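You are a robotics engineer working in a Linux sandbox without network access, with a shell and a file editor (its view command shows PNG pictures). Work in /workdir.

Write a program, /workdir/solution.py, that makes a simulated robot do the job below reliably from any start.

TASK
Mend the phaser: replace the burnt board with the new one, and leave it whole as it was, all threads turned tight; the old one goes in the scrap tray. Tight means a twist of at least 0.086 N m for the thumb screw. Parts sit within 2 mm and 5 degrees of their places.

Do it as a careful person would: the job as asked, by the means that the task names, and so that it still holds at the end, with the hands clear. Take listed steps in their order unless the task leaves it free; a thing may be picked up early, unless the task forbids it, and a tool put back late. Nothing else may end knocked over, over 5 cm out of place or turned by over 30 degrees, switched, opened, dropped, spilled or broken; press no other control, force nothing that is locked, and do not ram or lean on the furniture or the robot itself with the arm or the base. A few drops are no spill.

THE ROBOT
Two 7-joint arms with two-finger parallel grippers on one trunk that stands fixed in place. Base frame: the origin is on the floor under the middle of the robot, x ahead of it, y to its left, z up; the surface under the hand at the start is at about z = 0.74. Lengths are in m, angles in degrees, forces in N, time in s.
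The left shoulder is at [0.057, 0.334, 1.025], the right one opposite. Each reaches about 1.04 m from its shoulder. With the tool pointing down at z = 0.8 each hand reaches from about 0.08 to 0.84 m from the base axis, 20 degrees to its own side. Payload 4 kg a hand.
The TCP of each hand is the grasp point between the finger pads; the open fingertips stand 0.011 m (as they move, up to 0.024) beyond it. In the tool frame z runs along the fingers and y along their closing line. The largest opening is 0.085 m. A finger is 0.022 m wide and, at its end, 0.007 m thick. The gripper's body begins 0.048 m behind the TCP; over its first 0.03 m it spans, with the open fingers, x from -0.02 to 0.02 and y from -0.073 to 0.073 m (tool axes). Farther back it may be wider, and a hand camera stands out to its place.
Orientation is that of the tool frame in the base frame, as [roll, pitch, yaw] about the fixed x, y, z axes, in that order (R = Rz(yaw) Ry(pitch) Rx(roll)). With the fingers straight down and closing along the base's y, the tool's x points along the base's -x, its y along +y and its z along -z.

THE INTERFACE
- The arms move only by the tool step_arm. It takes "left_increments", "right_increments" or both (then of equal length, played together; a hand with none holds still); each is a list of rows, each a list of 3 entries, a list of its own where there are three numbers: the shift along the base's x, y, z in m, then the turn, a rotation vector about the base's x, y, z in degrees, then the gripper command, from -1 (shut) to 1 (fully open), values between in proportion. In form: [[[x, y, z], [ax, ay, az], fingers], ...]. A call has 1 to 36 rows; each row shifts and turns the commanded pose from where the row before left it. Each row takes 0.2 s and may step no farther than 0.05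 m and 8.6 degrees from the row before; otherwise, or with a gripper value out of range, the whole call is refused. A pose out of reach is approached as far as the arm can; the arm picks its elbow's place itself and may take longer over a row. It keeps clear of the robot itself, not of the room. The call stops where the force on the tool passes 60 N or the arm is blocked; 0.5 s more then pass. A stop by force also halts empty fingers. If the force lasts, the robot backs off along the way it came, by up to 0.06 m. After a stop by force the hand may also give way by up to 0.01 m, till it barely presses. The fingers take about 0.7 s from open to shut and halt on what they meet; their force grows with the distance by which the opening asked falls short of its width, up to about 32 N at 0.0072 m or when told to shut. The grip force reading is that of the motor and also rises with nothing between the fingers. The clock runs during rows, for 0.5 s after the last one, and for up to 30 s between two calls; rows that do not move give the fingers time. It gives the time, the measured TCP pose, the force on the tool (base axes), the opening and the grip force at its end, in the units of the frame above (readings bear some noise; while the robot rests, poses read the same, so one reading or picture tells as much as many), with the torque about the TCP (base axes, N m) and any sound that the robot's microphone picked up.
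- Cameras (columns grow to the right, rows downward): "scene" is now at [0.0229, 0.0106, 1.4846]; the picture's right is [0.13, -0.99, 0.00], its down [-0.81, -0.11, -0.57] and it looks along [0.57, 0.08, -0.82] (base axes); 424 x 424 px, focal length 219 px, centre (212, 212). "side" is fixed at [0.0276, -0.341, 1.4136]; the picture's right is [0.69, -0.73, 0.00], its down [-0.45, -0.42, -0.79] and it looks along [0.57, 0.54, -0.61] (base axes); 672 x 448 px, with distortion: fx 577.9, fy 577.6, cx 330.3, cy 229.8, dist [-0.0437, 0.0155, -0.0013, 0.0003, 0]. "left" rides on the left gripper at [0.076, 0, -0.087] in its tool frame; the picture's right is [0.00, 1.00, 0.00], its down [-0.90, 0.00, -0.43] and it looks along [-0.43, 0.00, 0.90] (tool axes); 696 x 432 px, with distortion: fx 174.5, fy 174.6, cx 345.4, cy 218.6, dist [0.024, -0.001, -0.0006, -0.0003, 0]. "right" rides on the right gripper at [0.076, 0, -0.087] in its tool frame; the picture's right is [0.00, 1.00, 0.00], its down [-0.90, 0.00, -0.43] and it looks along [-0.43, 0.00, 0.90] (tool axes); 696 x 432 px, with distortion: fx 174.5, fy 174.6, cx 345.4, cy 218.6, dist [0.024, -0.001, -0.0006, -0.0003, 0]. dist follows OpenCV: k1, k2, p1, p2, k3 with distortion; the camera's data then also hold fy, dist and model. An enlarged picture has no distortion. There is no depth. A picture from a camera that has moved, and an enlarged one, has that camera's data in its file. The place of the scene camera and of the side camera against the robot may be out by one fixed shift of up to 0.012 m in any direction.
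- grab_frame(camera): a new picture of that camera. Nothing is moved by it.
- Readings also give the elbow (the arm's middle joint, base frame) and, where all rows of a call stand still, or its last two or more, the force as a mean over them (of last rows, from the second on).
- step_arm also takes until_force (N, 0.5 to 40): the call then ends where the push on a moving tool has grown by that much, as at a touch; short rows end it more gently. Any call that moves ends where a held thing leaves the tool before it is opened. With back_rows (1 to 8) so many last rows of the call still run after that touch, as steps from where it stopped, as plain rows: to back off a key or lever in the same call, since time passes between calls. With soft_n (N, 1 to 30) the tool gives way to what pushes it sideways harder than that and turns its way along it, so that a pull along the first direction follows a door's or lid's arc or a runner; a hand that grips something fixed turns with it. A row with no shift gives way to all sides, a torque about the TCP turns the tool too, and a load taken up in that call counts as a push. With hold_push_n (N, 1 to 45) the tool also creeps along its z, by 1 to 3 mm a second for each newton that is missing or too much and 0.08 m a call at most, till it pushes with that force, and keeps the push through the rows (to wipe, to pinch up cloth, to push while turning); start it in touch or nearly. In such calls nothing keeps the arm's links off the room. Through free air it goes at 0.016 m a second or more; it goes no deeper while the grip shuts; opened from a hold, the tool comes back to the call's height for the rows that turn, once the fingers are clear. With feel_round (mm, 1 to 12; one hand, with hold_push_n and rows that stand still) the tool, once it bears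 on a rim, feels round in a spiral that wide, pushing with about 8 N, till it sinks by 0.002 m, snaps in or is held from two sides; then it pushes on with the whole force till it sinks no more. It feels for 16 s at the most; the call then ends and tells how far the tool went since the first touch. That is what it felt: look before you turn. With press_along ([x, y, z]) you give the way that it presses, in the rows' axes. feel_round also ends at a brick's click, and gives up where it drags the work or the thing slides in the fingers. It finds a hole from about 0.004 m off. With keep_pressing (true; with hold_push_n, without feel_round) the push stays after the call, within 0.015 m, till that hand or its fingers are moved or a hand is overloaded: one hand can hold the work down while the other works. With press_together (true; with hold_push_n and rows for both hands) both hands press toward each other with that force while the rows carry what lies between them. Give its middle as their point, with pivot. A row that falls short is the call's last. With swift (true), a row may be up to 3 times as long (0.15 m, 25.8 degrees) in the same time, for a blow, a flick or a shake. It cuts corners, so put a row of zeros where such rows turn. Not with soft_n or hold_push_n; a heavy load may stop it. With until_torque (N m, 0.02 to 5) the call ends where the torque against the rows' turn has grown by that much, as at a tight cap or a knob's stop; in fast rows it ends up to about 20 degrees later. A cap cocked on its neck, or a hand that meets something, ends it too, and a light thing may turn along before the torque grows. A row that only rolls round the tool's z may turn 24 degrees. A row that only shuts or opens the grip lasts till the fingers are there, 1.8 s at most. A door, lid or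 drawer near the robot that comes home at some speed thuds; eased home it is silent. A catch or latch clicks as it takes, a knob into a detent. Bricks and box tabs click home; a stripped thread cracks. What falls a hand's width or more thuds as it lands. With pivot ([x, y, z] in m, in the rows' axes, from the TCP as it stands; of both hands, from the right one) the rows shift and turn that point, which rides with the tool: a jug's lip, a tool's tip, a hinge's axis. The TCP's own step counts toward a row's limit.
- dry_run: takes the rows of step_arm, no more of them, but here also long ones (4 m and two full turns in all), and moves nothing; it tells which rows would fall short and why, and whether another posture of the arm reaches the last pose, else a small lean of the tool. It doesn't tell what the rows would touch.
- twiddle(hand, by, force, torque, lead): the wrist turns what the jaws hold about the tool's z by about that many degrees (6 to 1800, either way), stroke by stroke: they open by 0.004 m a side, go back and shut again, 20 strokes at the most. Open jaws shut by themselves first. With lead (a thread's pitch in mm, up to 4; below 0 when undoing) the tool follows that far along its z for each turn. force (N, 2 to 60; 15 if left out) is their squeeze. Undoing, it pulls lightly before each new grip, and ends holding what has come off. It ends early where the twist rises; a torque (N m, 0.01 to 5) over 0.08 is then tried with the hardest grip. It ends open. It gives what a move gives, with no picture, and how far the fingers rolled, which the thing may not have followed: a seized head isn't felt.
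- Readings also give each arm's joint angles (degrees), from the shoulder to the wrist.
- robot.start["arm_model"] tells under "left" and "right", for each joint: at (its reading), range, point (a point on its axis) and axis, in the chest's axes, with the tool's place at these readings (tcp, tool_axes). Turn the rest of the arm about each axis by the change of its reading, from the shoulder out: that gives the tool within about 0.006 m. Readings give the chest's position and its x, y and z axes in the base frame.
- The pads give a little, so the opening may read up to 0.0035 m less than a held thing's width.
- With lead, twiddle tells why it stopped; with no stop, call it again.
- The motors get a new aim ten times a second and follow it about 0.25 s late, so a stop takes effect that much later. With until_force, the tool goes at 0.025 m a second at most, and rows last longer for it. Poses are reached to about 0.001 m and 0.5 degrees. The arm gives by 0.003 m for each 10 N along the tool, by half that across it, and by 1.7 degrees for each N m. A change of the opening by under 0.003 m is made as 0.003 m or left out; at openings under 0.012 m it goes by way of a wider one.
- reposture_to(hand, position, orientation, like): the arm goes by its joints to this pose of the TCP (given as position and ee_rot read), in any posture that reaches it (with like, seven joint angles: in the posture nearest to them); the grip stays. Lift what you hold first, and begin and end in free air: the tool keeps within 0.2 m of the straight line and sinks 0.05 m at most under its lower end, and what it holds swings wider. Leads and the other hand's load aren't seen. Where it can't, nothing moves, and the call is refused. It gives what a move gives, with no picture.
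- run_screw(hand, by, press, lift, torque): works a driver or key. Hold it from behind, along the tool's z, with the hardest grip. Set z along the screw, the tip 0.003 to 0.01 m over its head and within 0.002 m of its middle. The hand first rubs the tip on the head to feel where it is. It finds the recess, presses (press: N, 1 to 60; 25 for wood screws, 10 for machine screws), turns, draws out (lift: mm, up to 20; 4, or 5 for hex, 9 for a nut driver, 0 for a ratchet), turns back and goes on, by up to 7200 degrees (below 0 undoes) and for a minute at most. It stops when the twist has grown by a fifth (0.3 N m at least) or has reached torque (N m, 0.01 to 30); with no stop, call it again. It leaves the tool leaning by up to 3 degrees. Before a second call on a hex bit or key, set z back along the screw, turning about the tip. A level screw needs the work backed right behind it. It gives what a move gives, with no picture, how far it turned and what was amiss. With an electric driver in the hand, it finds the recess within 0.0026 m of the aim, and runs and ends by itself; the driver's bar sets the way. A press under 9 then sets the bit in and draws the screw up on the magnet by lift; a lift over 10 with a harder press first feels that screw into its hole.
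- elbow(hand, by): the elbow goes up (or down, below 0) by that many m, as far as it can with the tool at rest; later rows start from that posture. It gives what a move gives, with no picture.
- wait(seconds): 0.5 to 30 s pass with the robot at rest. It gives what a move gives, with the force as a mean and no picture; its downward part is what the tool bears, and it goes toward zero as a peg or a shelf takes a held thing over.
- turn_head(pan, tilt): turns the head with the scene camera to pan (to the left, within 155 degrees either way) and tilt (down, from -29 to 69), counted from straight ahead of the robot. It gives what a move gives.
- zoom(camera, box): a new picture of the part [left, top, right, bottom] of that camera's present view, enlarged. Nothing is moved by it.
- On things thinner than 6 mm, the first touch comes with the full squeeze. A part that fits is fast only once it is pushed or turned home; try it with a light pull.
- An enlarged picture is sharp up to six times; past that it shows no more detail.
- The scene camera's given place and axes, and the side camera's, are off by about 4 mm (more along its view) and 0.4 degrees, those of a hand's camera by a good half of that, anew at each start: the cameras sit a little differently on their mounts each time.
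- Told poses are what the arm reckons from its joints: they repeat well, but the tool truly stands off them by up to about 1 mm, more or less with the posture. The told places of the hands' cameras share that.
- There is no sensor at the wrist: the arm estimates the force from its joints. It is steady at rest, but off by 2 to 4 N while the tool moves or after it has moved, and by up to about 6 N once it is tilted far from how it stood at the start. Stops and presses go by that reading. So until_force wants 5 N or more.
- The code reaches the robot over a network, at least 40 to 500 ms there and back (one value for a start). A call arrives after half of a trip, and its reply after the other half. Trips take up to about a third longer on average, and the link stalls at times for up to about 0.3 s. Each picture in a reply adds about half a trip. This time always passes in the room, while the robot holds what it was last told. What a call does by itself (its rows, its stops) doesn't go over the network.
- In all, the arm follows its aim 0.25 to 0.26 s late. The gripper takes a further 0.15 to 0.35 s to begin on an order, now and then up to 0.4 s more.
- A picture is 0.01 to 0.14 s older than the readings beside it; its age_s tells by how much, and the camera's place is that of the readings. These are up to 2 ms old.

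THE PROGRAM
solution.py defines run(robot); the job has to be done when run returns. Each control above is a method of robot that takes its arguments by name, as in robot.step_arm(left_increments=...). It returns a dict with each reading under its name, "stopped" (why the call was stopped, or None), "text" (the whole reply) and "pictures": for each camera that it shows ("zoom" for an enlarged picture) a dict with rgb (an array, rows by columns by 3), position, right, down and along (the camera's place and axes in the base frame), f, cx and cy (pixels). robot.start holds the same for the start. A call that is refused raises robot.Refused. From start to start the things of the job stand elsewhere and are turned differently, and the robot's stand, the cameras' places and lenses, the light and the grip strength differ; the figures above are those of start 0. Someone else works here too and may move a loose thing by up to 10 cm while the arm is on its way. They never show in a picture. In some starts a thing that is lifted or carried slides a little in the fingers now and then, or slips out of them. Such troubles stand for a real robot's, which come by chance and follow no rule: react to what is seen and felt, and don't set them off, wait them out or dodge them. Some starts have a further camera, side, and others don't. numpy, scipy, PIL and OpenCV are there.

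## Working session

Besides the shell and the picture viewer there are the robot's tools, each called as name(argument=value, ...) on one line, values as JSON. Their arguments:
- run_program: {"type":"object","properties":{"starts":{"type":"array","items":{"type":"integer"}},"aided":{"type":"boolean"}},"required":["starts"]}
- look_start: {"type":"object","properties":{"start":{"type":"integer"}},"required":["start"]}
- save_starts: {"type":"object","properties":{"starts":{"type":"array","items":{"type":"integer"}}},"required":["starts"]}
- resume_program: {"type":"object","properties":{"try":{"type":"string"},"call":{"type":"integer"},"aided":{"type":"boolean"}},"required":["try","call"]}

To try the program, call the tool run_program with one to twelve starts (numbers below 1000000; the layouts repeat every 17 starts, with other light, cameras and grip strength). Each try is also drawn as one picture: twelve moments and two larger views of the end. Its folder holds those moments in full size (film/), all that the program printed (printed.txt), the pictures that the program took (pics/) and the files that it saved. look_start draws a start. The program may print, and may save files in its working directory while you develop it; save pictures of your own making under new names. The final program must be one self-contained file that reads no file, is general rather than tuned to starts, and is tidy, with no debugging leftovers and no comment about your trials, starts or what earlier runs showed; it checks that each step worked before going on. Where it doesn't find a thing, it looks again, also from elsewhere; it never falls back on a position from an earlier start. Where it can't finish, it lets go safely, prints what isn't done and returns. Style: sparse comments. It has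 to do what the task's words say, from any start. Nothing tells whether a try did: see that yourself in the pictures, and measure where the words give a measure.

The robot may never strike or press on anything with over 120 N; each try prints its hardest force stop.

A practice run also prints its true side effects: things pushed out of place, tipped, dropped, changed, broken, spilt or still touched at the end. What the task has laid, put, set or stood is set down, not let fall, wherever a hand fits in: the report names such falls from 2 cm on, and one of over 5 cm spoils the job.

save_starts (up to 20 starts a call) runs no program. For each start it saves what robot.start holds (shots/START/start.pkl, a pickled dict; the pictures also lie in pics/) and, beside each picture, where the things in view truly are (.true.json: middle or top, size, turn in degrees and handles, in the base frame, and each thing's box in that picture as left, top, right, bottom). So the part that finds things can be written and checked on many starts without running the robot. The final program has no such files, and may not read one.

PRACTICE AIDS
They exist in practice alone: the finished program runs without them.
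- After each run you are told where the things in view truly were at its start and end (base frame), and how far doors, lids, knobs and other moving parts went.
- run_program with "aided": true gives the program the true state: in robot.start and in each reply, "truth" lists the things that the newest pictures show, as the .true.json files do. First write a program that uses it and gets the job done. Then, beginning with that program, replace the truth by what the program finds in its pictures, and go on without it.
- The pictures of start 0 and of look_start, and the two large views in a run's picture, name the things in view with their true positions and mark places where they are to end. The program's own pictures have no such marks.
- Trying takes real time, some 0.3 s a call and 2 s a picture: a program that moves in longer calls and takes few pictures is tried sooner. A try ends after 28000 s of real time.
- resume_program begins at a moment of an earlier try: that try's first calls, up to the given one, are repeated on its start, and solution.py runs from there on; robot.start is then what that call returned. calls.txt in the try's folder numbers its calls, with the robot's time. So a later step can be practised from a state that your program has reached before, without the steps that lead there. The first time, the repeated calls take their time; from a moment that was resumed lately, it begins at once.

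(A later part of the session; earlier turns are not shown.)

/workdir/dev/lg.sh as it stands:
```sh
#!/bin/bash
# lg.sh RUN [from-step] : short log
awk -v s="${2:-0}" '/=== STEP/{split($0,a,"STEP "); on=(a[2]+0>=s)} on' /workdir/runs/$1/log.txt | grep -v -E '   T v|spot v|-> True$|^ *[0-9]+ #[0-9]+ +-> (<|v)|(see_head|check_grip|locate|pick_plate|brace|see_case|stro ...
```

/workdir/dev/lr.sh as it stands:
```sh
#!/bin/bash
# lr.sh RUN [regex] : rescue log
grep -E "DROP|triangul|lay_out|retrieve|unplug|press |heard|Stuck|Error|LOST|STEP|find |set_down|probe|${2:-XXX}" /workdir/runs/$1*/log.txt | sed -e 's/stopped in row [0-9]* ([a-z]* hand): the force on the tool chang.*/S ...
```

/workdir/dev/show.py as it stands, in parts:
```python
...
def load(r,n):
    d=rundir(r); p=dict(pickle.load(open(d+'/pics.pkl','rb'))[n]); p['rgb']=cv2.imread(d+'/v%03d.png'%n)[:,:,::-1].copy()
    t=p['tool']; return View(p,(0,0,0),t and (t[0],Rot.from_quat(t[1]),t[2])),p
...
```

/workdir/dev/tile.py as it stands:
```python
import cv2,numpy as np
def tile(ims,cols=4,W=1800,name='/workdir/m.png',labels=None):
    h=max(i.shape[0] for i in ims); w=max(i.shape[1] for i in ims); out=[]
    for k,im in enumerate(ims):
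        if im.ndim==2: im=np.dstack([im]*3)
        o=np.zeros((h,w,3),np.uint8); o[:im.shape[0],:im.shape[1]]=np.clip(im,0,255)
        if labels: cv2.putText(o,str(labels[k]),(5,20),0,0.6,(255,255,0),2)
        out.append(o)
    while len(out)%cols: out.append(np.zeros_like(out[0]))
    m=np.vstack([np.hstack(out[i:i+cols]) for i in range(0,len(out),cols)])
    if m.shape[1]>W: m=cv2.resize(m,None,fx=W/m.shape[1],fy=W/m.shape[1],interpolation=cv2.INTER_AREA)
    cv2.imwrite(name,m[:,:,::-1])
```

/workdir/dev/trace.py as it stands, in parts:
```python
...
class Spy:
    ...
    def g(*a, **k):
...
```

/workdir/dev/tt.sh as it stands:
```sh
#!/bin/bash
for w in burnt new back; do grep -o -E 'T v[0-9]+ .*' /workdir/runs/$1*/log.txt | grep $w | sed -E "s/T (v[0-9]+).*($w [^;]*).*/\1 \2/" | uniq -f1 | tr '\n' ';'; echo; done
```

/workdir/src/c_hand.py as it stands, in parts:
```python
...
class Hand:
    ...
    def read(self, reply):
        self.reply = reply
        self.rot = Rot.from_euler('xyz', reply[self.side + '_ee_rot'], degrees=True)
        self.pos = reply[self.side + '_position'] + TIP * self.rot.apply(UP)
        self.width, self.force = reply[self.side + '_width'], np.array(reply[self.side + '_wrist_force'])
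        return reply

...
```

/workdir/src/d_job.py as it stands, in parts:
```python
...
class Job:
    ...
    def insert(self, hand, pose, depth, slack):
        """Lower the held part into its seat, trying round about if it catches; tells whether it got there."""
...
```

run_program(starts=[50,51,52,53,54,55,56,57,58,59,60,61], aided=true)

```text
start 50: the program ran to its end; ended at 842 s after 311 calls; force stops 0; side effects: none; picture: runs/037_start50/film.png
truly, at the start (base frame, m): back plate middle [0.55, -0.01, 0.813], turned -90.0 degrees; new board middle [0.43, 0.026, 0.752], turned 76.0 degrees; thumb screw middle [0.55, 0.043, 0.813], turned -90.0 degrees; thumb screw middle [0.55, -0.062, 0.813], turned -90.0 degrees; scrap top [0.612, -0.193, 0.744], turned -90.0 degrees; pole piece middle [0.532, -0.296, 0.759], turned -90.0 degrees; pole piece middle [0.532, -0.328, 0.759], turned -90.0 degrees; pole piece middle [0.568, -0.296, 0.759], turned -90.0 degrees; screw block middle [0.505, -0.18, 0.749], turned -90.0 degrees; pole piece middle [0.568, -0.328, 0.759], turned -90.0 degrees; pole piece middle [0.532, -0.36, 0.759], turned -90.0 degrees; pole piece middle [0.568, -0.36, 0.759], turned -90.0 degrees; pole block middle [0.55, -0.344, 0.748], turned -90.0 degrees; pole piece middle [0.532, -0.392, 0.759], turned -90.0 degrees; scrap tray middle [0.612, -0.193, 0.751], turned -90.0 degrees; pole piece middle [0.568, -0.392, 0.759], turned -90.0 degrees
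truly, at the end (base frame, m): back plate middle [0.55, -0.01, 0.813], turned -89.0 degrees; new board middle [0.55, 0.004, 0.792], turned -90.0 degrees; thumb screw middle [0.549, 0.042, 0.813], turned 58.0 degrees; thumb screw middle [0.55, -0.063, 0.813], turned 38.0 degrees; burnt board middle [0.61, -0.192, 0.756], turned -90.0 degrees; scrap top [0.612, -0.193, 0.744], turned -90.0 degrees; pole piece middle [0.532, -0.36, 0.759], turned -90.0 degrees; bone top nut middle [0.515, 0.401, 0.753], turned 0.0 degrees; pole piece middle [0.532, -0.328, 0.759], turned -90.0 degrees; pole piece middle [0.532, -0.392, 0.759], turned -90.0 degrees; bush nut middle [0.495, 0.449, 0.752], turned -39.0 degrees; pole piece middle [0.532, -0.296, 0.759], turned -90.0 degrees; bush washer middle [0.533, 0.449, 0.757], turned -90.0 degrees; bush nut middle [0.495, 0.491, 0.752], turned -56.0 degrees; pole piece middle [0.568, -0.36, 0.759], turned -90.0 degrees; pole block middle [0.55, -0.344, 0.748], turned -90.0 degrees
ran through at 842 s

start 51: the program ran to its end; ended at 934 s after 322 calls; force stops 0; side effects: none; picture: runs/037_start51/film.png
truly, at the start (base frame, m): back plate middle [0.55, 0.04, 0.813], turned -90.0 degrees; new board middle [0.582, 0.253, 0.752], turned 123.0 degrees; thumb screw middle [0.55, 0.093, 0.813], turned -90.0 degrees; thumb screw middle [0.55, -0.012, 0.813], turned -90.0 degrees; scrap top [0.612, -0.143, 0.744], turned -90.0 degrees; pole piece middle [0.532, -0.246, 0.759], turned -90.0 degrees; pole piece middle [0.532, -0.278, 0.759], turned -90.0 degrees; pole piece middle [0.568, -0.246, 0.759], turned -90.0 degrees; pole piece middle [0.568, -0.278, 0.759], turned -90.0 degrees; pole piece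 middle [0.532, -0.31, 0.759], turned -90.0 degrees; screw block middle [0.505, -0.13, 0.749], turned -90.0 degrees; pole piece middle [0.568, -0.31, 0.759], turned -90.0 degrees; pole block middle [0.55, -0.294, 0.748], turned -90.0 degrees; pole piece middle [0.532, -0.342, 0.759], turned -90.0 degrees; pole piece middle [0.568, -0.342, 0.759], turned -90.0 degrees; scrap tray middle [0.612, -0.143, 0.751], turned -90.0 degrees
truly, at the end (base frame, m): back plate middle [0.55, 0.041, 0.813], turned -90.0 degrees; new board middle [0.549, 0.055, 0.792], turned -89.0 degrees; thumb screw middle [0.549, 0.093, 0.813], turned 59.0 degrees; thumb screw middle [0.549, -0.012, 0.813], turned 47.0 degrees; burnt board middle [0.609, -0.143, 0.756], turned -90.0 degrees; scrap top [0.612, -0.143, 0.744], turned -90.0 degrees; pole piece middle [0.532, -0.342, 0.759], turned -90.0 degrees; pole piece middle [0.532, -0.31, 0.759], turned -90.0 degrees; bone top nut middle [0.515, 0.451, 0.753], turned 0.0 degrees; pole piece middle [0.532, -0.278, 0.759], turned -90.0 degrees; bush nut middle [0.495, 0.499, 0.752], turned -39.0 degrees; pole piece middle [0.532, -0.246, 0.759], turned -90.0 degrees; pole piece middle [0.568, -0.342, 0.759], turned -90.0 degrees; pole piece middle [0.568, -0.31, 0.759], turned -90.0 degrees; pole block middle [0.55, -0.294, 0.748], turned -90.0 degrees; pole piece middle [0.568, -0.278, 0.759], turned -90.0 degrees
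ran through at 934 s

start 52: the program ran to its end; ended at 851 s after 321 calls; force stops 0; side effects: none; picture: runs/037_start52/film.png
truly, at the start (base frame, m): back plate middle [0.65, -0.06, 0.813], turned -90.0 degrees; new board middle [0.7, 0.105, 0.752], turned -19.0 degrees; thumb screw middle [0.65, -0.007, 0.813], turned -90.0 degrees; thumb screw middle [0.65, -0.112, 0.813], turned -90.0 degrees; scrap top [0.712, -0.243, 0.744], turned -90.0 degrees; screw block middle [0.605, -0.23, 0.749], turned -90.0 degrees; pole piece middle [0.632, -0.346, 0.759], turned -90.0 degrees; pole piece middle [0.632, -0.378, 0.759], turned -90.0 degrees; phaser pedal middle [0.65, -0.06, 0.783], turned -90.0 degrees; pole piece middle [0.668, -0.346, 0.759], turned -90.0 degrees; pole piece middle [0.632, -0.41, 0.759], turned -90.0 degrees; pole piece middle [0.668, -0.378, 0.759], turned -90.0 degrees; scrap tray middle [0.712, -0.243, 0.751], turned -90.0 degrees; pole block middle [0.65, -0.394, 0.748], turned -90.0 degrees; pole piece middle [0.668, -0.41, 0.759], turned -90.0 degrees; pole piece middle [0.632, -0.442, 0.759], turned -90.0 degrees
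truly, at the end (base frame, m): back plate middle [0.65, -0.06, 0.813], turned -89.0 degrees; new board middle [0.65, -0.046, 0.792], turned -90.0 degrees; thumb screw middle [0.649, -0.007, 0.813], turned 61.0 degrees; thumb screw middle [0.65, -0.112, 0.813], turned 46.0 degrees; burnt board middle [0.71, -0.244, 0.756], turned -90.0 degrees; scrap top [0.712, -0.243, 0.744], turned -90.0 degrees; ukulele neck middle [0.51, 0.548, 0.767], turned -90.0 degrees; neck stand middle [0.51, 0.532, 0.748], turned -90.0 degrees; bush nut middle [0.595, 0.399, 0.752], turned -39.0 degrees; bush nut middle [0.595, 0.441, 0.752], turned -56.0 degrees; bone top nut middle [0.615, 0.351, 0.753], turned 0.0 degrees; pole piece middle [0.632, -0.346, 0.759], turned -90.0 degrees; pole piece middle [0.632, -0.378, 0.759], turned -90.0 degrees; bush nut middle [0.595, 0.483, 0.752], turned -73.0 degrees; pole piece middle [0.632, -0.41, 0.759], turned -90.0 degrees; bush washer middle [0.633, 0.399, 0.757], turned -90.0 degrees
ran through at 851 s

start 53: the program ran to its end; ended at 783 s after 309 calls; force stops 0; side effects: none; picture: runs/037_start53/film.png
truly, at the start (base frame, m): back plate middle [0.55, -0.06, 0.813], turned -90.0 degrees; new board middle [0.309, 0.004, 0.752], turned -45.0 degrees; thumb screw middle [0.55, -0.007, 0.813], turned -90.0 degrees; thumb screw middle [0.55, -0.112, 0.813], turned -90.0 degrees; scrap top [0.612, -0.243, 0.744], turned -90.0 degrees; phaser pedal middle [0.55, -0.06, 0.783], turned -90.0 degrees; screw block middle [0.505, -0.23, 0.749], turned -90.0 degrees; bone top nut middle [0.515, 0.351, 0.753], turned 0.0 degrees; pole piece middle [0.532, -0.346, 0.759], turned -90.0 degrees; pole piece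 middle [0.568, -0.346, 0.759], turned -90.0 degrees; pole piece middle [0.532, -0.378, 0.759], turned -90.0 degrees; bush washer middle [0.533, 0.399, 0.757], turned -90.0 degrees; bush nut middle [0.495, 0.399, 0.752], turned -39.0 degrees; scrap tray middle [0.612, -0.243, 0.751], turned -90.0 degrees; pole piece middle [0.568, -0.378, 0.759], turned -90.0 degrees; pole piece middle [0.532, -0.41, 0.759], turned -90.0 degrees
truly, at the end (base frame, m): back plate middle [0.549, -0.06, 0.813], turned -90.0 degrees; new board middle [0.549, -0.046, 0.792], turned -90.0 degrees; thumb screw middle [0.549, -0.007, 0.813], turned 60.0 degrees; thumb screw middle [0.55, -0.112, 0.813], turned 48.0 degrees; burnt board middle [0.61, -0.242, 0.756], turned -90.0 degrees; scrap top [0.612, -0.243, 0.744], turned -90.0 degrees; bush nut middle [0.495, 0.399, 0.752], turned -39.0 degrees; bone top nut middle [0.515, 0.351, 0.753], turned 0.0 degrees; bush nut middle [0.495, 0.441, 0.752], turned -56.0 degrees; pole piece middle [0.532, -0.346, 0.759], turned -90.0 degrees; ukulele neck middle [0.41, 0.548, 0.767], turned -90.0 degrees; pole piece middle [0.532, -0.378, 0.759], turned -90.0 degrees; pole piece middle [0.532, -0.41, 0.759], turned -90.0 degrees; bush washer middle [0.533, 0.399, 0.757], turned -90.0 degrees; pole piece middle [0.532, -0.442, 0.759], turned -90.0 degrees; bush nut middle [0.495, 0.483, 0.752], turned -73.0 degrees
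ran through at 783 s

start 54: the program ran to its end; ended at 834 s after 307 calls; force stops 0; side effects: none; picture: runs/037_start54/film.png
truly, at the start (base frame, m): back plate middle [0.6, -0.01, 0.813], turned -90.0 degrees; new board middle [0.663, 0.225, 0.752], turned -143.0 degrees; thumb screw middle [0.6, 0.043, 0.813], turned -90.0 degrees; thumb screw middle [0.6, -0.062, 0.813], turned -90.0 degrees; scrap top [0.662, -0.193, 0.744], turned -90.0 degrees; phaser pedal middle [0.6, -0.01, 0.783], turned -90.0 degrees; bone top nut middle [0.565, 0.401, 0.753], turned 0.0 degrees; bush nut middle [0.545, 0.449, 0.752], turned -39.0 degrees; bush washer middle [0.583, 0.449, 0.757], turned -90.0 degrees; screw block middle [0.555, -0.18, 0.749], turned -90.0 degrees; pole piece middle [0.582, -0.296, 0.759], turned -90.0 degrees; bush nut middle [0.545, 0.491, 0.752], turned -56.0 degrees; bush washer middle [0.583, 0.491, 0.757], turned -90.0 degrees; fittings board middle [0.565, 0.485, 0.748], turned -90.0 degrees; pole piece middle [0.582, -0.328, 0.759], turned -90.0 degrees; pole piece middle [0.618, -0.296, 0.759], turned -90.0 degrees
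truly, at the end (base frame, m): back plate middle [0.6, -0.01, 0.813], turned -89.0 degrees; new board middle [0.6, 0.004, 0.792], turned -89.0 degrees; thumb screw middle [0.599, 0.043, 0.813], turned 60.0 degrees; thumb screw middle [0.601, -0.062, 0.813], turned 57.0 degrees; burnt board middle [0.659, -0.192, 0.756], turned -90.0 degrees; scrap top [0.662, -0.193, 0.744], turned -90.0 degrees; bush nut middle [0.545, 0.449, 0.752], turned -39.0 degrees; bone top nut middle [0.565, 0.401, 0.753], turned 0.0 degrees; pole piece middle [0.582, -0.36, 0.759], turned -90.0 degrees; pole piece middle [0.582, -0.328, 0.759], turned -90.0 degrees; pole piece middle [0.582, -0.392, 0.759], turned -90.0 degrees; pole piece middle [0.582, -0.296, 0.759], turned -90.0 degrees; bush nut middle [0.545, 0.491, 0.752], turned -56.0 degrees; ukulele neck middle [0.46, 0.598, 0.767], turned -90.0 degrees; bush washer middle [0.583, 0.449, 0.757], turned -90.0 degrees; pole block middle [0.6, -0.344, 0.748], turned -90.0 degrees
ran through at 834 s

start 55: the program ran to its end; ended at 863 s after 321 calls; force stops 0; side effects: none; picture: runs/037_start55/film.png
truly, at the start (base frame, m): back plate middle [0.7, -0.06, 0.813], turned -90.0 degrees; new board middle [0.589, 0.098, 0.752], turned 140.0 degrees; thumb screw middle [0.7, -0.007, 0.813], turned -90.0 degrees; thumb screw middle [0.7, -0.112, 0.813], turned -90.0 degrees; scrap top [0.762, -0.243, 0.744], turned -90.0 degrees; screw block middle [0.655, -0.23, 0.749], turned -90.0 degrees; pole piece middle [0.682, -0.346, 0.759], turned -90.0 degrees; pole piece middle [0.682, -0.378, 0.759], turned -90.0 degrees; pole piece middle [0.682, -0.41, 0.759], turned -90.0 degrees; pole piece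 middle [0.718, -0.346, 0.759], turned -90.0 degrees; pole piece middle [0.682, -0.442, 0.759], turned -90.0 degrees; pole piece middle [0.718, -0.378, 0.759], turned -90.0 degrees; pole block middle [0.7, -0.394, 0.748], turned -90.0 degrees; pole piece middle [0.718, -0.41, 0.759], turned -90.0 degrees; pole piece middle [0.718, -0.442, 0.759], turned -90.0 degrees; phaser pedal middle [0.7, -0.06, 0.783], turned -90.0 degrees
truly, at the end (base frame, m): back plate middle [0.699, -0.059, 0.813], turned -90.0 degrees; new board middle [0.699, -0.045, 0.792], turned -89.0 degrees; thumb screw middle [0.699, -0.007, 0.813], turned 86.0 degrees; thumb screw middle [0.699, -0.112, 0.813], turned 83.0 degrees; burnt board middle [0.761, -0.242, 0.756], turned -90.0 degrees; scrap top [0.762, -0.243, 0.744], turned -90.0 degrees; ukulele neck middle [0.56, 0.548, 0.767], turned -90.0 degrees; neck stand middle [0.56, 0.532, 0.748], turned -90.0 degrees; bush nut middle [0.645, 0.399, 0.752], turned -39.0 degrees; bush nut middle [0.645, 0.441, 0.752], turned -56.0 degrees; bone top nut middle [0.665, 0.351, 0.753], turned 0.0 degrees; bush nut middle [0.645, 0.483, 0.752], turned -73.0 degrees; pole piece middle [0.682, -0.346, 0.759], turned -90.0 degrees; pole piece middle [0.682, -0.378, 0.759], turned -90.0 degrees; pole piece middle [0.682, -0.41, 0.759], turned -90.0 degrees; bush washer middle [0.683, 0.399, 0.757], turned -90.0 degrees
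ran through at 863 s

start 56: the program ran to its end; ended at 950 s after 369 calls; force stops 0; side effects: none; picture: runs/037_start56/film.png
truly, at the start (base frame, m): back plate middle [0.55, -0.01, 0.813], turned -90.0 degrees; new board middle [0.44, 0.178, 0.752], turned -11.0 degrees; thumb screw middle [0.55, 0.043, 0.813], turned -90.0 degrees; thumb screw middle [0.55, -0.063, 0.813], turned -90.0 degrees; scrap top [0.612, -0.193, 0.744], turned -90.0 degrees; screw block middle [0.505, -0.18, 0.749], turned -90.0 degrees; phaser pedal middle [0.55, -0.01, 0.783], turned -90.0 degrees; pole piece middle [0.532, -0.296, 0.759], turned -90.0 degrees; scrap tray middle [0.612, -0.193, 0.751], turned -90.0 degrees; pole piece middle [0.568, -0.296, 0.759], turned -90.0 degrees; pole piece middle [0.532, -0.328, 0.759], turned -90.0 degrees; pole piece middle [0.568, -0.328, 0.759], turned -90.0 degrees; pole piece middle [0.532, -0.36, 0.759], turned -90.0 degrees; pole block middle [0.55, -0.344, 0.748], turned -90.0 degrees; pole piece middle [0.568, -0.36, 0.759], turned -90.0 degrees; maple spacer middle [0.636, -0.348, 0.754], turned -90.0 degrees
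truly, at the end (base frame, m): back plate middle [0.55, -0.01, 0.813], turned -90.0 degrees; new board middle [0.549, 0.004, 0.792], turned -90.0 degrees; thumb screw middle [0.549, 0.042, 0.813], turned 58.0 degrees; thumb screw middle [0.549, -0.063, 0.813], turned 46.0 degrees; burnt board middle [0.611, -0.192, 0.756], turned -90.0 degrees; scrap top [0.612, -0.193, 0.744], turned -90.0 degrees; bone top nut middle [0.515, 0.401, 0.753], turned 0.0 degrees; pole piece middle [0.532, -0.36, 0.759], turned -90.0 degrees; bush nut middle [0.495, 0.449, 0.752], turned -39.0 degrees; pole piece middle [0.532, -0.392, 0.759], turned -90.0 degrees; pole piece middle [0.532, -0.328, 0.759], turned -90.0 degrees; pole piece middle [0.532, -0.296, 0.759], turned -90.0 degrees; bush washer middle [0.533, 0.449, 0.757], turned -90.0 degrees; bush nut middle [0.495, 0.491, 0.752], turned -56.0 degrees; pole piece middle [0.568, -0.36, 0.759], turned -90.0 degrees; pole block middle [0.55, -0.344, 0.748], turned -90.0 degrees
ran through at 950 s

start 57: the program ran to its end; ended at 857 s after 346 calls; force stops 0; side effects: none; picture: runs/037_start57/film.png
truly, at the start (base frame, m): back plate middle [0.65, 0.04, 0.813], turned -90.0 degrees; new board middle [0.488, 0.09, 0.752], turned 104.0 degrees; thumb screw middle [0.65, 0.093, 0.813], turned -90.0 degrees; thumb screw middle [0.65, -0.013, 0.813], turned -90.0 degrees; scrap top [0.712, -0.143, 0.744], turned -90.0 degrees; pole piece middle [0.632, -0.246, 0.759], turned -90.0 degrees; screw block middle [0.605, -0.13, 0.749], turned -90.0 degrees; pole piece middle [0.632, -0.278, 0.759], turned -90.0 degrees; pole piece middle [0.632, -0.31, 0.759], turned -90.0 degrees; pole piece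 middle [0.668, -0.246, 0.759], turned -90.0 degrees; pole piece middle [0.668, -0.278, 0.759], turned -90.0 degrees; pole block middle [0.65, -0.294, 0.748], turned -90.0 degrees; pole piece middle [0.632, -0.342, 0.759], turned -90.0 degrees; pole piece middle [0.668, -0.31, 0.759], turned -90.0 degrees; pole piece middle [0.668, -0.342, 0.759], turned -90.0 degrees; scrap tray middle [0.712, -0.143, 0.751], turned -90.0 degrees
truly, at the end (base frame, m): back plate middle [0.65, 0.04, 0.813], turned -89.0 degrees; new board middle [0.65, 0.054, 0.792], turned -89.0 degrees; thumb screw middle [0.649, 0.092, 0.813], turned 160.0 degrees; thumb screw middle [0.65, -0.013, 0.813], turned 39.0 degrees; burnt board middle [0.711, -0.144, 0.756], turned -90.0 degrees; scrap top [0.712, -0.143, 0.744], turned -90.0 degrees; pole piece middle [0.632, -0.342, 0.759], turned -90.0 degrees; pole piece middle [0.632, -0.31, 0.759], turned -90.0 degrees; bone top nut middle [0.615, 0.451, 0.753], turned 0.0 degrees; bush nut middle [0.595, 0.499, 0.752], turned -39.0 degrees; pole piece middle [0.632, -0.278, 0.759], turned -90.0 degrees; pole piece middle [0.632, -0.246, 0.759], turned -90.0 degrees; bush nut middle [0.595, 0.541, 0.752], turned -56.0 degrees; pole piece middle [0.668, -0.342, 0.759], turned -90.0 degrees; pole block middle [0.65, -0.294, 0.748], turned -90.0 degrees; bush washer middle [0.633, 0.499, 0.757], turned -90.0 degrees
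ran through at 857 s

start 58: the program ran to its end; ended at 853 s after 315 calls; force stops 0; side effects: none; picture: runs/037_start58/film.png
truly, at the start (base frame, m): back plate middle [0.55, -0.01, 0.813], turned -90.0 degrees; new board middle [0.391, 0.035, 0.752], turned 162.0 degrees; thumb screw middle [0.55, 0.043, 0.813], turned -90.0 degrees; thumb screw middle [0.55, -0.062, 0.813], turned -90.0 degrees; scrap top [0.612, -0.193, 0.744], turned -90.0 degrees; pole piece middle [0.532, -0.296, 0.759], turned -90.0 degrees; pole piece middle [0.532, -0.328, 0.759], turned -90.0 degrees; pole piece middle [0.568, -0.296, 0.759], turned -90.0 degrees; pole piece middle [0.532, -0.36, 0.759], turned -90.0 degrees; pole piece middle [0.568, -0.328, 0.759], turned -90.0 degrees; screw block middle [0.505, -0.18, 0.749], turned -90.0 degrees; pole piece middle [0.568, -0.36, 0.759], turned -90.0 degrees; pole piece middle [0.532, -0.392, 0.759], turned -90.0 degrees; pole block middle [0.55, -0.344, 0.748], turned -90.0 degrees; pole piece middle [0.568, -0.392, 0.759], turned -90.0 degrees; phaser pedal middle [0.55, -0.01, 0.783], turned -90.0 degrees
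truly, at the end (base frame, m): back plate middle [0.549, -0.01, 0.813], turned -90.0 degrees; new board middle [0.55, 0.004, 0.792], turned -90.0 degrees; thumb screw middle [0.549, 0.043, 0.813], turned 63.0 degrees; thumb screw middle [0.55, -0.062, 0.813], turned 60.0 degrees; burnt board middle [0.611, -0.193, 0.756], turned -81.0 degrees; scrap top [0.612, -0.193, 0.744], turned -90.0 degrees; bone top nut middle [0.515, 0.401, 0.753], turned 0.0 degrees; pole piece middle [0.532, -0.36, 0.759], turned -90.0 degrees; bush nut middle [0.495, 0.449, 0.752], turned -39.0 degrees; pole piece middle [0.532, -0.328, 0.759], turned -90.0 degrees; pole piece middle [0.532, -0.392, 0.759], turned -90.0 degrees; pole piece middle [0.532, -0.296, 0.759], turned -90.0 degrees; bush washer middle [0.533, 0.449, 0.757], turned -90.0 degrees; bush nut middle [0.495, 0.491, 0.752], turned -56.0 degrees; pole piece middle [0.568, -0.36, 0.759], turned -90.0 degrees; pole block middle [0.55, -0.344, 0.748], turned -90.0 degrees
ran through at 853 s

start 59: the program ran to its end; ended at 858 s after 334 calls; force stops 0; side effects: none; picture: runs/037_start59/film.png
truly, at the start (base frame, m): back plate middle [0.55, -0.11, 0.813], turned -90.0 degrees; new board middle [0.425, -0.056, 0.752], turned 94.0 degrees; thumb screw middle [0.55, -0.057, 0.813], turned -90.0 degrees; thumb screw middle [0.55, -0.162, 0.813], turned -90.0 degrees; scrap top [0.612, -0.293, 0.744], turned -90.0 degrees; screw block middle [0.505, -0.28, 0.749], turned -90.0 degrees; pole piece middle [0.532, -0.396, 0.759], turned -90.0 degrees; pole piece middle [0.568, -0.396, 0.759], turned -90.0 degrees; pole piece middle [0.532, -0.428, 0.759], turned -90.0 degrees; pole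 piece middle [0.568, -0.428, 0.759], turned -90.0 degrees; phaser pedal middle [0.55, -0.11, 0.783], turned -90.0 degrees; pole piece middle [0.532, -0.46, 0.759], turned -90.0 degrees; scrap tray middle [0.612, -0.293, 0.751], turned -90.0 degrees; pole block middle [0.55, -0.444, 0.748], turned -90.0 degrees; pole piece middle [0.568, -0.46, 0.759], turned -90.0 degrees; pole piece middle [0.532, -0.492, 0.759], turned -90.0 degrees
truly, at the end (base frame, m): back plate middle [0.55, -0.11, 0.813], turned -90.0 degrees; new board middle [0.55, -0.095, 0.792], turned -89.0 degrees; thumb screw middle [0.549, -0.057, 0.813], turned 60.0 degrees; thumb screw middle [0.55, -0.162, 0.813], turned 42.0 degrees; burnt board middle [0.61, -0.292, 0.756], turned -90.0 degrees; scrap top [0.612, -0.293, 0.744], turned -90.0 degrees; ukulele neck middle [0.41, 0.498, 0.767], turned -90.0 degrees; bush nut middle [0.495, 0.349, 0.752], turned -39.0 degrees; bush nut middle [0.495, 0.391, 0.752], turned -56.0 degrees; neck stand middle [0.41, 0.482, 0.748], turned -90.0 degrees; bush nut middle [0.495, 0.433, 0.752], turned -73.0 degrees; pole piece middle [0.532, -0.396, 0.759], turned -90.0 degrees; bone top nut middle [0.515, 0.301, 0.753], turned 0.0 degrees; bush washer middle [0.533, 0.349, 0.757], turned -90.0 degrees; bush washer middle [0.533, 0.391, 0.757], turned -90.0 degrees; screw block middle [0.505, -0.281, 0.749], turned -90.0 degrees
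ran through at 858 s

start 60: the program ran to its end; ended at 826 s after 312 calls; force stops 0; side effects: none; picture: runs/037_start60/film.png
truly, at the start (base frame, m): back plate middle [0.7, -0.11, 0.813], turned -90.0 degrees; new board middle [0.602, 0.044, 0.752], turned 147.0 degrees; thumb screw middle [0.7, -0.057, 0.813], turned -90.0 degrees; thumb screw middle [0.7, -0.163, 0.813], turned -90.0 degrees; scrap top [0.762, -0.293, 0.744], turned -90.0 degrees; screw block middle [0.655, -0.28, 0.749], turned -90.0 degrees
truly, at the end (base frame, m): back plate middle [0.7, -0.11, 0.813], turned -90.0 degrees; new board middle [0.7, -0.096, 0.792], turned -90.0 degrees; thumb screw middle [0.699, -0.057, 0.813], turned 58.0 degrees; thumb screw middle [0.7, -0.162, 0.813], turned 47.0 degrees; burnt board middle [0.761, -0.292, 0.756], turned -90.0 degrees; scrap top [0.762, -0.293, 0.744], turned -90.0 degrees; ukulele neck middle [0.56, 0.498, 0.767], turned -90.0 degrees; neck stand middle [0.56, 0.482, 0.748], turned -90.0 degrees; bush nut middle [0.645, 0.349, 0.752], turned -39.0 degrees; bush nut middle [0.645, 0.391, 0.752], turned -56.0 degrees; bush nut middle [0.645, 0.433, 0.752], turned -73.0 degrees; bush nut middle [0.645, 0.475, 0.752], turned -90.0 degrees; screw block middle [0.655, -0.28, 0.749], turned -90.0 degrees; bone top nut middle [0.665, 0.301, 0.753], turned 0.0 degrees; fittings board middle [0.665, 0.385, 0.748], turned -90.0 degrees; pole piece middle [0.682, -0.396, 0.759], turned -90.0 degrees
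ran through at 826 s

start 61: the program ran to its end; ended at 930 s after 321 calls; force stops 0; side effects: none; picture: runs/037_start61/film.png
truly, at the start (base frame, m): back plate middle [0.7, -0.06, 0.813], turned -90.0 degrees; new board middle [0.716, 0.142, 0.752], turned -166.0 degrees; thumb screw middle [0.7, -0.007, 0.813], turned -90.0 degrees; thumb screw middle [0.7, -0.112, 0.813], turned -90.0 degrees; scrap top [0.762, -0.243, 0.744], turned -90.0 degrees; bone top nut middle [0.665, 0.351, 0.753], turned 0.0 degrees; bush nut middle [0.645, 0.399, 0.752], turned -39.0 degrees; bush washer middle [0.683, 0.399, 0.757], turned -90.0 degrees; screw block middle [0.655, -0.23, 0.749], turned -90.0 degrees; bush nut middle [0.645, 0.441, 0.752], turned -56.0 degrees; pole piece middle [0.682, -0.346, 0.759], turned -90.0 degrees; pole piece middle [0.682, -0.378, 0.759], turned -90.0 degrees; fittings board middle [0.665, 0.435, 0.748], turned -90.0 degrees; bush washer middle [0.683, 0.441, 0.757], turned -90.0 degrees; phaser pedal middle [0.7, -0.06, 0.783], turned -90.0 degrees; pole piece middle [0.682, -0.41, 0.759], turned -90.0 degrees
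truly, at the end (base frame, m): back plate middle [0.699, -0.06, 0.813], turned -90.0 degrees; new board middle [0.699, -0.046, 0.792], turned -90.0 degrees; thumb screw middle [0.699, -0.007, 0.813], turned 55.0 degrees; thumb screw middle [0.7, -0.112, 0.813], turned 54.0 degrees; burnt board middle [0.76, -0.243, 0.756], turned -90.0 degrees; scrap top [0.762, -0.243, 0.744], turned -90.0 degrees; ukulele neck middle [0.56, 0.548, 0.767], turned -90.0 degrees; neck stand middle [0.56, 0.532, 0.748], turned -90.0 degrees; bush nut middle [0.645, 0.399, 0.752], turned -39.0 degrees; bush nut middle [0.645, 0.441, 0.752], turned -56.0 degrees; bone top nut middle [0.665, 0.351, 0.753], turned 0.0 degrees; bush nut middle [0.645, 0.483, 0.752], turned -73.0 degrees; pole piece middle [0.682, -0.346, 0.759], turned -90.0 degrees; pole piece middle [0.682, -0.378, 0.759], turned -90.0 degrees; pole piece middle [0.682, -0.41, 0.759], turned -90.0 degrees; bush washer middle [0.683, 0.399, 0.757], turned -90.0 degrees
ran through at 930 s
```

```bash
cd /workdir; python dev/dg.py 037
```

```text
037_start50 probes 0.2 0.3 1.1 0.7 0.8 | s1 slid [-1.5, 0.2, 0.0, 0.0]
037_start51 probes -0.9 -0.9 0.3 0.1 -0.2 | s1 check_grip x0 False
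037_start52 probes -0.7 -0.6 -0.2 -0.7 -0.6 | s5 slid [-1.4, 0.6, 0.0, -0.4]
037_start53 probes -0.5 -0.5 0.2 -0.3 -0.1 | s2 slid [-1.7, 0.4, 0.0, 0.0]
037_start54 probes -0.2 -0.4 0.1 -0.3 -0.2 | 
037_start55 probes 0.3 0.4 1.1 0.8 0.6 | s6 pick x0 False; s6 again
037_start56 probes -0.8 -1.0 -0.4 -0.3 -0.2 | s3 LOST in set_down (back plate <503.9 -11.3 836.2 y0.2>); s3 retrieve; s3 lay_out; s3 retrieve; s3 again; s6 LOST in put_plate_on (back plate <401.1 -10.5 799.1 y0.1>); s6 retrieve; s6 again
037_start57 probes -0.3 -0.4 0.3 -0.2 -0.0 | s1 slid [-1.9, 0.1, 0.0, 0.0]; s5 slid [-1.6, -0.1, 0.0, 0.0]; s7 slid [-2.2, 0.6, 0.0, 0.0]; s7 insert x7 True
037_start58 probes -0.4 -0.5 0.4 -0.0 -0.0 | s1 slid [-1.5, 0.2, 0.0, 0.0]; s2 slid [-1.3, 0.5, 0.0, 0.0]; s5 slid [-0.7, -0.4, 0.0, 6.2]
037_start59 probes -0.6 -0.7 0.1 -0.3 -0.2 | s5 LOST in fit_new_board (new board <425.2 -55.9 808.5 y-176.0>); s5 retrieve; s5 again
037_start60 probes -0.4 -0.4 0.4 -0.0 -0.1 | 
037_start61 probes -0.4 -0.6 0.5 -0.2 -0.1 | 
```

```bash
cd /workdir && for s in 55 57 54; do echo == $s; dev/lg.sh 037_start$s 7 420 | grep -E "torque|insert|settled|STOP" | cut -c1-420 | sed -e 's/lean \[.*//' ; done | head -60; dev/lr.sh 037_start56 | head -20; dev/tt.sh 037_start56 | tail -1
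```

```text
== 55
 556 #248 settled [-0.1 0.2 0. ] 
 561 #252 insert R <700.9 -6.1 816.0 y0.0> 0.0045 0.002
 565 #255 settled [ 0. 0.2 -0.1] 
 567 #256 * r uf6 [700. -6.5 817.6] [179.2, 1.0, -179.7] F [-0.9, 0.8, 1.0] w 0.0168 STOP
 574 #262 settled [-0.2 0.1 -0.2] 
 698 #270 * r {'hand': 'right', 'by': 900, 'lead': 0.7, 'torque': 0.15} [700.6 -7.2 813.6] [-180.0, -1.7, 48.0] F [0.3, 0.9, -1.2] w 0.0252 fingers rolled: 269.0 | strokes: 5 | stopped: the twist at the wrist rose to the torque asked for
 706 #275 * r uf6 [699.8 -6.6 826. ] [179.3, -1.7, 48.1] F [2.1, 1.2, 0.5] w 0.0 STOP
 722 #288 settled [-0. 0. 0.1] 
 726 #292 insert R <700.1 -111.5 816.0 y0.0> 0.0045 0.002
 732 #297 settled [-0.8 0.1 -0.1] 
 734 #298 * r uf6 [ 700.5 -111.8 818.3] [179.8, 0.0, -179.9] F [2.1, 1.0, 0.6] w 0.0168 STOP
 739 #302 settled [-0. -0.1 -0.7] 
 842 #310 * r {'hand': 'right', 'by': 900, 'lead': 0.7, 'torque': 0.15} [ 700.8 -111.2 813.1] [-180.0, 0.1, -134.7] F [0.3, 0.7, -2.8] w 0.0252 fingers rolled: 224.0 | strokes: 3 | stopped: the twist at the wrist rose to the torque asked for
 849 #315 * r uf6 [ 699.4 -111.4 825.6] [-180.0, 0.1, -134.7] F [0.2, 0.3, -1.0] w 0.0 STOP
== 57
 519 #234 settled [-0.2 0.2 -0.1] 
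 524 #238 insert L <649.4 93.0 816.0 y0.0> 0.0045 0.002
 529 #243 settled [ 0.3 -0. 1.1] 
 531 #244 * l uf6 [651.6 92.6 825.3] [-179.9, 0.0, -179.8] F [-2.0, -1.2, 1.9] w 0.0165 STOP
 535 #249 settled [-0.5 -0.3 0.8] 
 537 #250 * l uf6 [652.2 92.2 824.9] [-179.8, 0.0, -179.8] F [-2.3, -1.3, 2.2] w 0.0165 STOP
 543 #255 settled [ 0.6 -0.2 -0. ] 
 545 #256 * l uf6 [650.4 92.9 820. ] [-179.9, 0.2, -179.8] F [-1.4, -1.1, 1.6] w 0.0165 STOP
 550 #261 settled [0.1 0.5 0.3] 
 551 #262 * l uf6 [650.5 93.3 820.2] [-179.9, -0.2, -179.9] F [-3.1, -0.5, 2.1] w 0.0165 STOP
 555 #266 settled [-0.1 0.2 -0.1] 
 557 #267 * l uf6 [650.7 92.1 820.1] [-179.9, 0.0, -179.9] F [-2.4, -0.3, 1.5] w 0.0165 STOP
 561 #272 settled [-0.1 -0.2 0.8] 
 563 #273 * l uf6 [653.3 92.5 825. ] [-179.9, -0.2, -179.9] F [-2.8, -1.4, 0.8] w 0.0165 STOP
 567 #277 settled [-0.2 -0. -0.2] 
 568 #278 * l uf6 [649.2 92.5 819.7] [-179.9, -0.1, -179.9] F [-1.3, -0.3, 2.2] w 0.0165 STOP
 574 #284 settled [-0.1 -0.5 -0.4] 
 687 #292 * l {'hand': 'left', 'by': 900, 'lead': 0.7, 'torque': 0.15} [650.8 92.3 813.1] [179.9, -0.1, -64.6] F [-0.1, -0.2, 2.0] w 0.0253 fingers rolled: 300.0 | strokes: 4 | stopped: the twist at the wrist rose to the torque asked for
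 694 #297 * l uf6 [649. 92.5 824.8] [179.9, -0.1, -64.6] F [-0.9, -0.7, 1.7] w 0.0 STOP
 715 #314 settled [ 0.6 0.1 -0.3] 
 720 #318 insert R <650.2 -12.8 816.0 y0.0> 0.0045 0.002
 722 #320 settled [ 0.1 0.1 -0.6] 
 724 #321 * r uf6 [650.5 -12.3 817.8] [-179.8, -0.5, -179.6] F [-2.2, -2.0, 0.4] w 0.0165 STOP
 730 #327 settled [ 0.3 -0.7 -0.4] 
 840 #335 * r {'hand': 'right', 'by': 900, 'lead': 0.7, 'torque': 0.15} [649.7 -13.3 813.8] [-179.5, 0.1, 23.9] F [1.5, -1.6, 0.5] w 0.0253 fingers rolled: 279.0 | strokes: 4 | stopped: the twist at the wrist rose to the torque asked for
 847 #340 * r uf6 [650.4 -12.7 825. ] [180.0, 0.3, 23.9] F [-0.3, -2.2, 1.7] w 0.0 STOP
== 54
 539 #238 settled [-0.1 0.4 -0.1] 
 544 #242 insert R <601.2 42.6 816.0 y0.0> 0.0045 0.002
 548 #244 settled [-0.2 -0.1 0.1] 
 550 #245 * r uf6 [600.6 42.3 817.5] [179.8, 0.3, -179.9] F [-0.2, 0.5, 1.9] w 0.0167 STOP
 556 #251 settled [ 0.2 -0.5 -0.7] 
 667 #259 * r {'hand': 'right', 'by': 900, 'lead': 0.7, 'torque': 0.15} [600.7 42.7 813.1] [179.8, 0.0, 14.5] F [-0.9, 0.7, -0.3] w 0.0252 fingers rolled: 305.0 | strokes: 4 | stopped: the twist at the wrist rose to the torque asked for
 676 #264 * r uf6 [600.7 42.1 824.7] [179.8, 0.0, 14.5] F [-0.1, 0.6, 0.0] w 0.0 STOP
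 692 #277 settled [0.1 0.3 0.4] 
 697 #281 insert R <601.2 -62.9 816.0 y0.0> 0.0045 0.002
 701 #284 settled [ 0.1 -0.2 0.1] 
 703 #285 * r uf6 [600.7 -62.6 818.6] [-179.6, -0.1, -179.7] F [-0.2, 0.4, 1.7] w 0.0167 STOP
 707 #288 settled [ 0.2 -0.2 0.1] 
 815 #296 * r {'hand': 'right', 'by': 900, 'lead': 0.7, 'torque': 0.15} [600. -62.8 813.5] [-179.4, 0.5, 11.4] F [0.0, 0.1, 0.6] w 0.0252 fingers rolled: 289.0 | strokes: 4 | stopped: the twist at the wrist rose to the torque asked for
 823 #301 * r uf6 [600. -63.6 824.8] [180.0, 0.1, 11.4] F [-1.0, 0.2, 0.6] w 0.0 STOP
 2 #4 === STEP 0 finding the parts
 2 #4 find pedal <400.0 0.0 811.5 y0.0>
 40 #29 === STEP 1 undoing the right screw
 164 #59 === STEP 2 undoing the left screw
 300 #92 === STEP 3 taking the plate off
 321 #108 set_down R <400.5 -11.6 746.2 y0.2>
 322 #109 LOST in set_down (back plate <503.9 -11.3 836.2 y0.2>)
 322 #109 LOST in take_plate_off (back plate <503.9 -11.3 836.2 y0.2>)
 322 #109 retrieve back plate
 332 #115 triangulate ((v16 v17) back plate <503.9 -11.3 836.2 y0.2>) -> <551.0 -10.2 809.0 y0.0>
 357 #121 triangulate ((v18 v19) back plate <551.0 -10.2 809.0 y0.0>) -> <550.7 -10.8 809.0 y0.0>
 357 #121 lay_out back plate
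 389 #131 triangulate ((v21 v22) back plate <550.7 -10.8 809.0 y0.0>) -> <550.8 -10.7 809.0 y0.0>
 416 #137 set_down R <400.5 -11.6 746.2 y0.0> 0.025
 427 #142 retrieve back plate
 437 #148 triangulate ((v23 v24) back plate <401.1 -11.7 746.2 y0.0>) -> <401.6 -10.9 741.0 y0.0>
 454 #150 === STEP 4 scrapping the burnt board
 465 #158 unplug 
 482 #167 press l 22 n 6 dpos [ 4.1 -0.1 -1.8] daim [ 0.6 2.8 -18. ] F [ 0.6 -0.8 26.6]
 485 #168 * r {} [550.8 4. 808. ] [180.0, 0.0, -179.7] F [-1.6, -1.4, 0.9] w 0.018 heard: pop
v0 back 550 -10 813 y0 t0;v9 back 549 -10 813 y0 t0;v12 back 550 -10 813 y0 t0;v16 back 550 -11 813 y0 t0;v23 back 401 -11 748 y0 t0;v37 back 400 -11 748 y-1 t0;v43 back 550 -9 825 y0 t0;v44 back 550 -9 813 y0 t0;v50 back 551 -9 813 y0 t0;
```

```bash
cd /workdir && awk '/=== STEP 7/{on=1} /=== STEP 8/{on=0} on' runs/037_start57/log.txt | grep -E "head|T v|fit v|pick|settled" | sed -E 's/(back|new|burnt|phaser|screw) [^;]*;? ?//g' | cut -c1-200 | head -14; grep -h -B1 -A1 'head v' runs/037_start51/log.txt | cut -c1-200 | sed -n 5,8p; cat > /tmp/t4.py <<'EOF'
import sys; sys.path.insert(0,'/workdir/dev')
from show import *
import re
for d in sorted(glob.glob('/workdir/runs/037_*')+glob.glob('/workdir/runs/025_*')):
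    L=open(d+'/log.txt').read(); P=pickle.load(open(d+'/pics.pkl','rb')); o=[]
    for m in re.finditer(r'check_grip [RL]\n(?:.*T v.*\n)?.*head v(\d+) (None|<[^>]*>) from <([^>]*)>',L):
        n=int(m.group(1)); g=np.array([float(x) for x in m.group(3).split()[:3]])
        t=[t for t in P[n]['truth'] if t['name']=='thumb screw']
        if not t: continue
        t=min(t,key=lambda t:np.linalg.norm(np.array(t['centre'])*1000-g))
        f=m.group(2)!='None' and np.array([float(x) for x in m.group(2)[1:].split()[:2]])-g[:2]
        o.append('%s T%s t%d'%(f if f is False else '(%.1f,%.1f)'%tuple(f),'(%.0f,%.0f,%.0f)'%tuple(np.array(t['centre'])*1000-g),t.get('tilt',0)))
    print(d[-2:],' | '.join(o))
EOF
python /tmp/t4.py
```

```text
  509 #224        T v29 thumb 605 -108 759 y-74 t0; thumb 606 -152 759 y175 t0; 
  509 #224     fit v29 280 <604.8 -129.8 758.0 y0.1> q0.72 from <605.2 -129.8 758.0 y0.7>
  509 #224    see_head  L <604.7 -107.8 758.0 y0.0> [-0.0000 -0.0000]
  512 #227        T v30 thumb 605 -108 759 y-74 t0; thumb 606 -152 759 y175 t0; 
  512 #227     head v30 <604.3 -108.0 758.0 y0.0> from <604.7 -107.8 758.0 y0.0>
  512 #227    pick  L thumb 
  516 #231        T v31 thumb 605 -108 759 y-74 t0; thumb 606 -152 759 y175 t0; 
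  516 #231     head v31 <603.8 -108.3 758.0 y0.0> from <604.3 -108.0 758.0 y0.0>
  519 #234     settled [-0.2  0.2 -0.1] lean [-0. -0.] yaw 0.0 J [27, 77, -56, 34, 54, 83, 125]
  524 #237       T v32 thumb 650 92 840 y-75 t0; thumb 606 -152 759 y175 t0; 
  524 #237    fit v32 16 <649.4 93.0 811.5 y0.0> q0.88 from <649.4 93.0 811.5 y0.0>
  524 #238        T v33 thumb 650 92 840 y-75 t0; thumb 606 -152 759 y175 t0; 
  524 #238     head v33 <647.1 92.8 840.8 y0.0> from <649.3 92.2 840.8 y0.0>
  529 #243     settled [ 0.3 -0.   1.1] lean [0. 0.] yaw 0.0 J [2, 67, -61, 54, 54, 82, 132]
  180 #54        T v10 back 550 40 813 y1 t0; new 582 253 752 y213 t0; thumb 549 93 813 y1 t0; thumb 506 -152 804 y175 t0; screw 505 -130 749 y0 t0; phaser 550 40 783 y1 t0
  180 #54     head v10 None from <506.0 -151.9 802.2 y0.0>
  180 #54    -> False
--
18 
35 
37 
38 
39 
41 
42 
43 
44 
47 
48 
49 
50 
51 
52 
53 
54 
55 
56 
57 
58 
59 
60 
61 
```

```bash
cd /workdir && sed -i "s/r'check_grip \[RL\]\\\\n(?:.\*T v.\*\\\\n)?.\*head/r'check_grip +[RL]\\\\n(?:.*T v.*\\\\n)?.*head/" /tmp/t4.py && python /tmp/t4.py; python dev/show.py c3 037_start57 33 31 30 037_start51 10 037_start53 13 037_start58 10
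```

```text
18 (0.1,0.0) T(0,0,2) t0 | (0.2,-0.6) T(-1,1,3) t1 | (-0.4,0.5) T(0,1,1) t0 | (-0.2,0.4) T(-0,1,2) t1
35 (-0.2,0.3) T(-1,-0,3) t0 | (0.3,0.2) T(0,0,2) t0 | (0.2,0.2) T(0,0,2) t1 | (-0.4,0.7) T(0,0,1) t2
37 (-1.6,-0.1) T(-2,-1,2) t0 | (-1.9,-0.1) T(-1,-1,2) t1 | (-1.2,0.2) T(-0,-1,1) t1 | (-0.4,-0.4) T(1,-1,1) t0
38 (-2.0,0.5) T(-1,-0,0) t0 | (-2.8,0.4) T(-1,-1,0) t2
39 (-0.4,0.1) T(0,0,2) t0 | (0.3,0.5) T(0,0,2) t0 | (0.2,-0.5) T(1,0,2) t2 | (-1.0,0.6) T(0,1,1) t1
41 (-0.1,-0.3) T(1,1,3) t0 | (-0.4,-0.1) T(1,1,1) t1 | (0.0,-0.6) T(1,1,2) t1 | (-0.3,-1.0) T(1,-0,2) t2
42 (0.2,-0.4) T(-0,-0,1) t0 | (1.1,-0.2) T(1,1,3) t1 | (-0.1,-0.9) T(-0,-0,2) t1 | (0.4,-0.1) T(0,0,2) t1
43 (1.8,-0.4) T(-1,1,4) t0 | (0.7,-0.3) T(-1,1,3) t0
44 (-0.7,0.5) T(-0,1,2) t0 | (-0.7,-0.1) T(0,-0,2) t2 | (-0.2,0.1) T(1,0,2) t0 | (-0.6,-0.4) T(1,-0,2) t0
47 (-0.4,0.2) T(-0,0,2) t0 | (-0.3,1.0) T(-0,0,2) t0 | (-0.3,0.3) T(-1,0,2) t1 | (0.5,0.2) T(0,1,2) t1
48 (-0.7,0.3) T(0,1,2) t0 | (0.2,0.4) T(1,1,2) t0 | (-0.7,0.4) T(0,2,1) t1 | (-0.9,0.5) T(1,1,2) t1
49 (-0.7,-0.2) T(-0,-0,2) t0 | (-1.3,0.4) T(-0,1,1) t1 | (-0.2,0.4) T(1,0,2) t1 | (0.1,-1.4) T(1,-1,3) t2
50 (-1.5,0.2) T(-0,0,2) t0 | (-1.0,0.3) T(-0,0,3) t0 | (-0.3,-1.0) T(1,-1,2) t2 | (-0.4,-0.7) T(1,-1,2) t2
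51 False T(0,-0,2) t0 | (-0.1,-0.1) T(-0,-0,3) t0 | (0.2,-0.2) T(-1,-0,2) t0 | (-0.2,0.5) T(-0,0,2) t0
52 (1.0,0.4) T(1,-0,3) t0 | (0.5,0.2) T(1,-0,2) t0 | (-0.4,-0.4) T(1,-1,2) t0 | (-0.3,-0.2) T(1,-1,2) t1
53 (-1.0,0.5) T(1,1,1) t0 | (-1.7,0.4) T(-0,0,2) t0 | (-0.5,-0.1) T(1,-1,1) t1 | (-0.2,1.1) T(1,1,2) t1
54 (0.5,0.7) T(0,0,2) t1 | (0.2,0.7) T(0,0,3) t0 | (-0.6,0.5) T(0,0,2) t1 | (-0.1,0.2) T(0,1,2) t1
55 (-0.5,-0.2) T(0,-1,2) t0 | (-0.4,-0.1) T(-0,0,2) t2 | (-0.4,0.0) T(0,0,2) t1 | (-1.2,-0.5) T(-0,-0,2) t1
56 (-0.5,0.7) T(-2,-0,2) t0 | (0.9,1.0) T(0,0,2) t1 | (-0.3,-0.1) T(-0,-0,2) t1 | (-0.4,0.1) T(-0,-0,2) t1
57 (-1.9,0.1) T(-1,0,2) t0 | (-0.7,-0.1) T(-0,-0,3) t1 | (-2.2,0.6) T(1,-0,-1) t0 | (-0.2,0.1) T(1,0,2) t1
58 (-1.5,0.2) T(-1,-0,1) t0 | (-1.3,0.5) T(-1,0,2) t0 | (0.2,0.0) T(1,0,2) t0 | (-0.5,0.8) T(1,0,2) t0
59 (0.9,0.4) T(1,-0,1) t0 | (-0.5,0.2) T(-0,-1,3) t1 | (-0.3,-1.3) T(-0,-2,2) t0 | (-0.4,-0.1) T(-0,-1,2) t1
60 (-0.7,0.1) T(-0,0,1) t0 | (-0.1,0.5) T(0,0,3) t1 | (-0.7,0.0) T(1,-0,2) t2 | (-0.4,-0.1) T(0,-0,2) t1
61 (-0.5,0.3) T(-0,-0,1) t1 | (-1.1,0.5) T(-1,-0,2) t3 | (-0.3,-0.5) T(-0,-1,2) t0 | (-0.4,0.5) T(-1,0,2) t1
```

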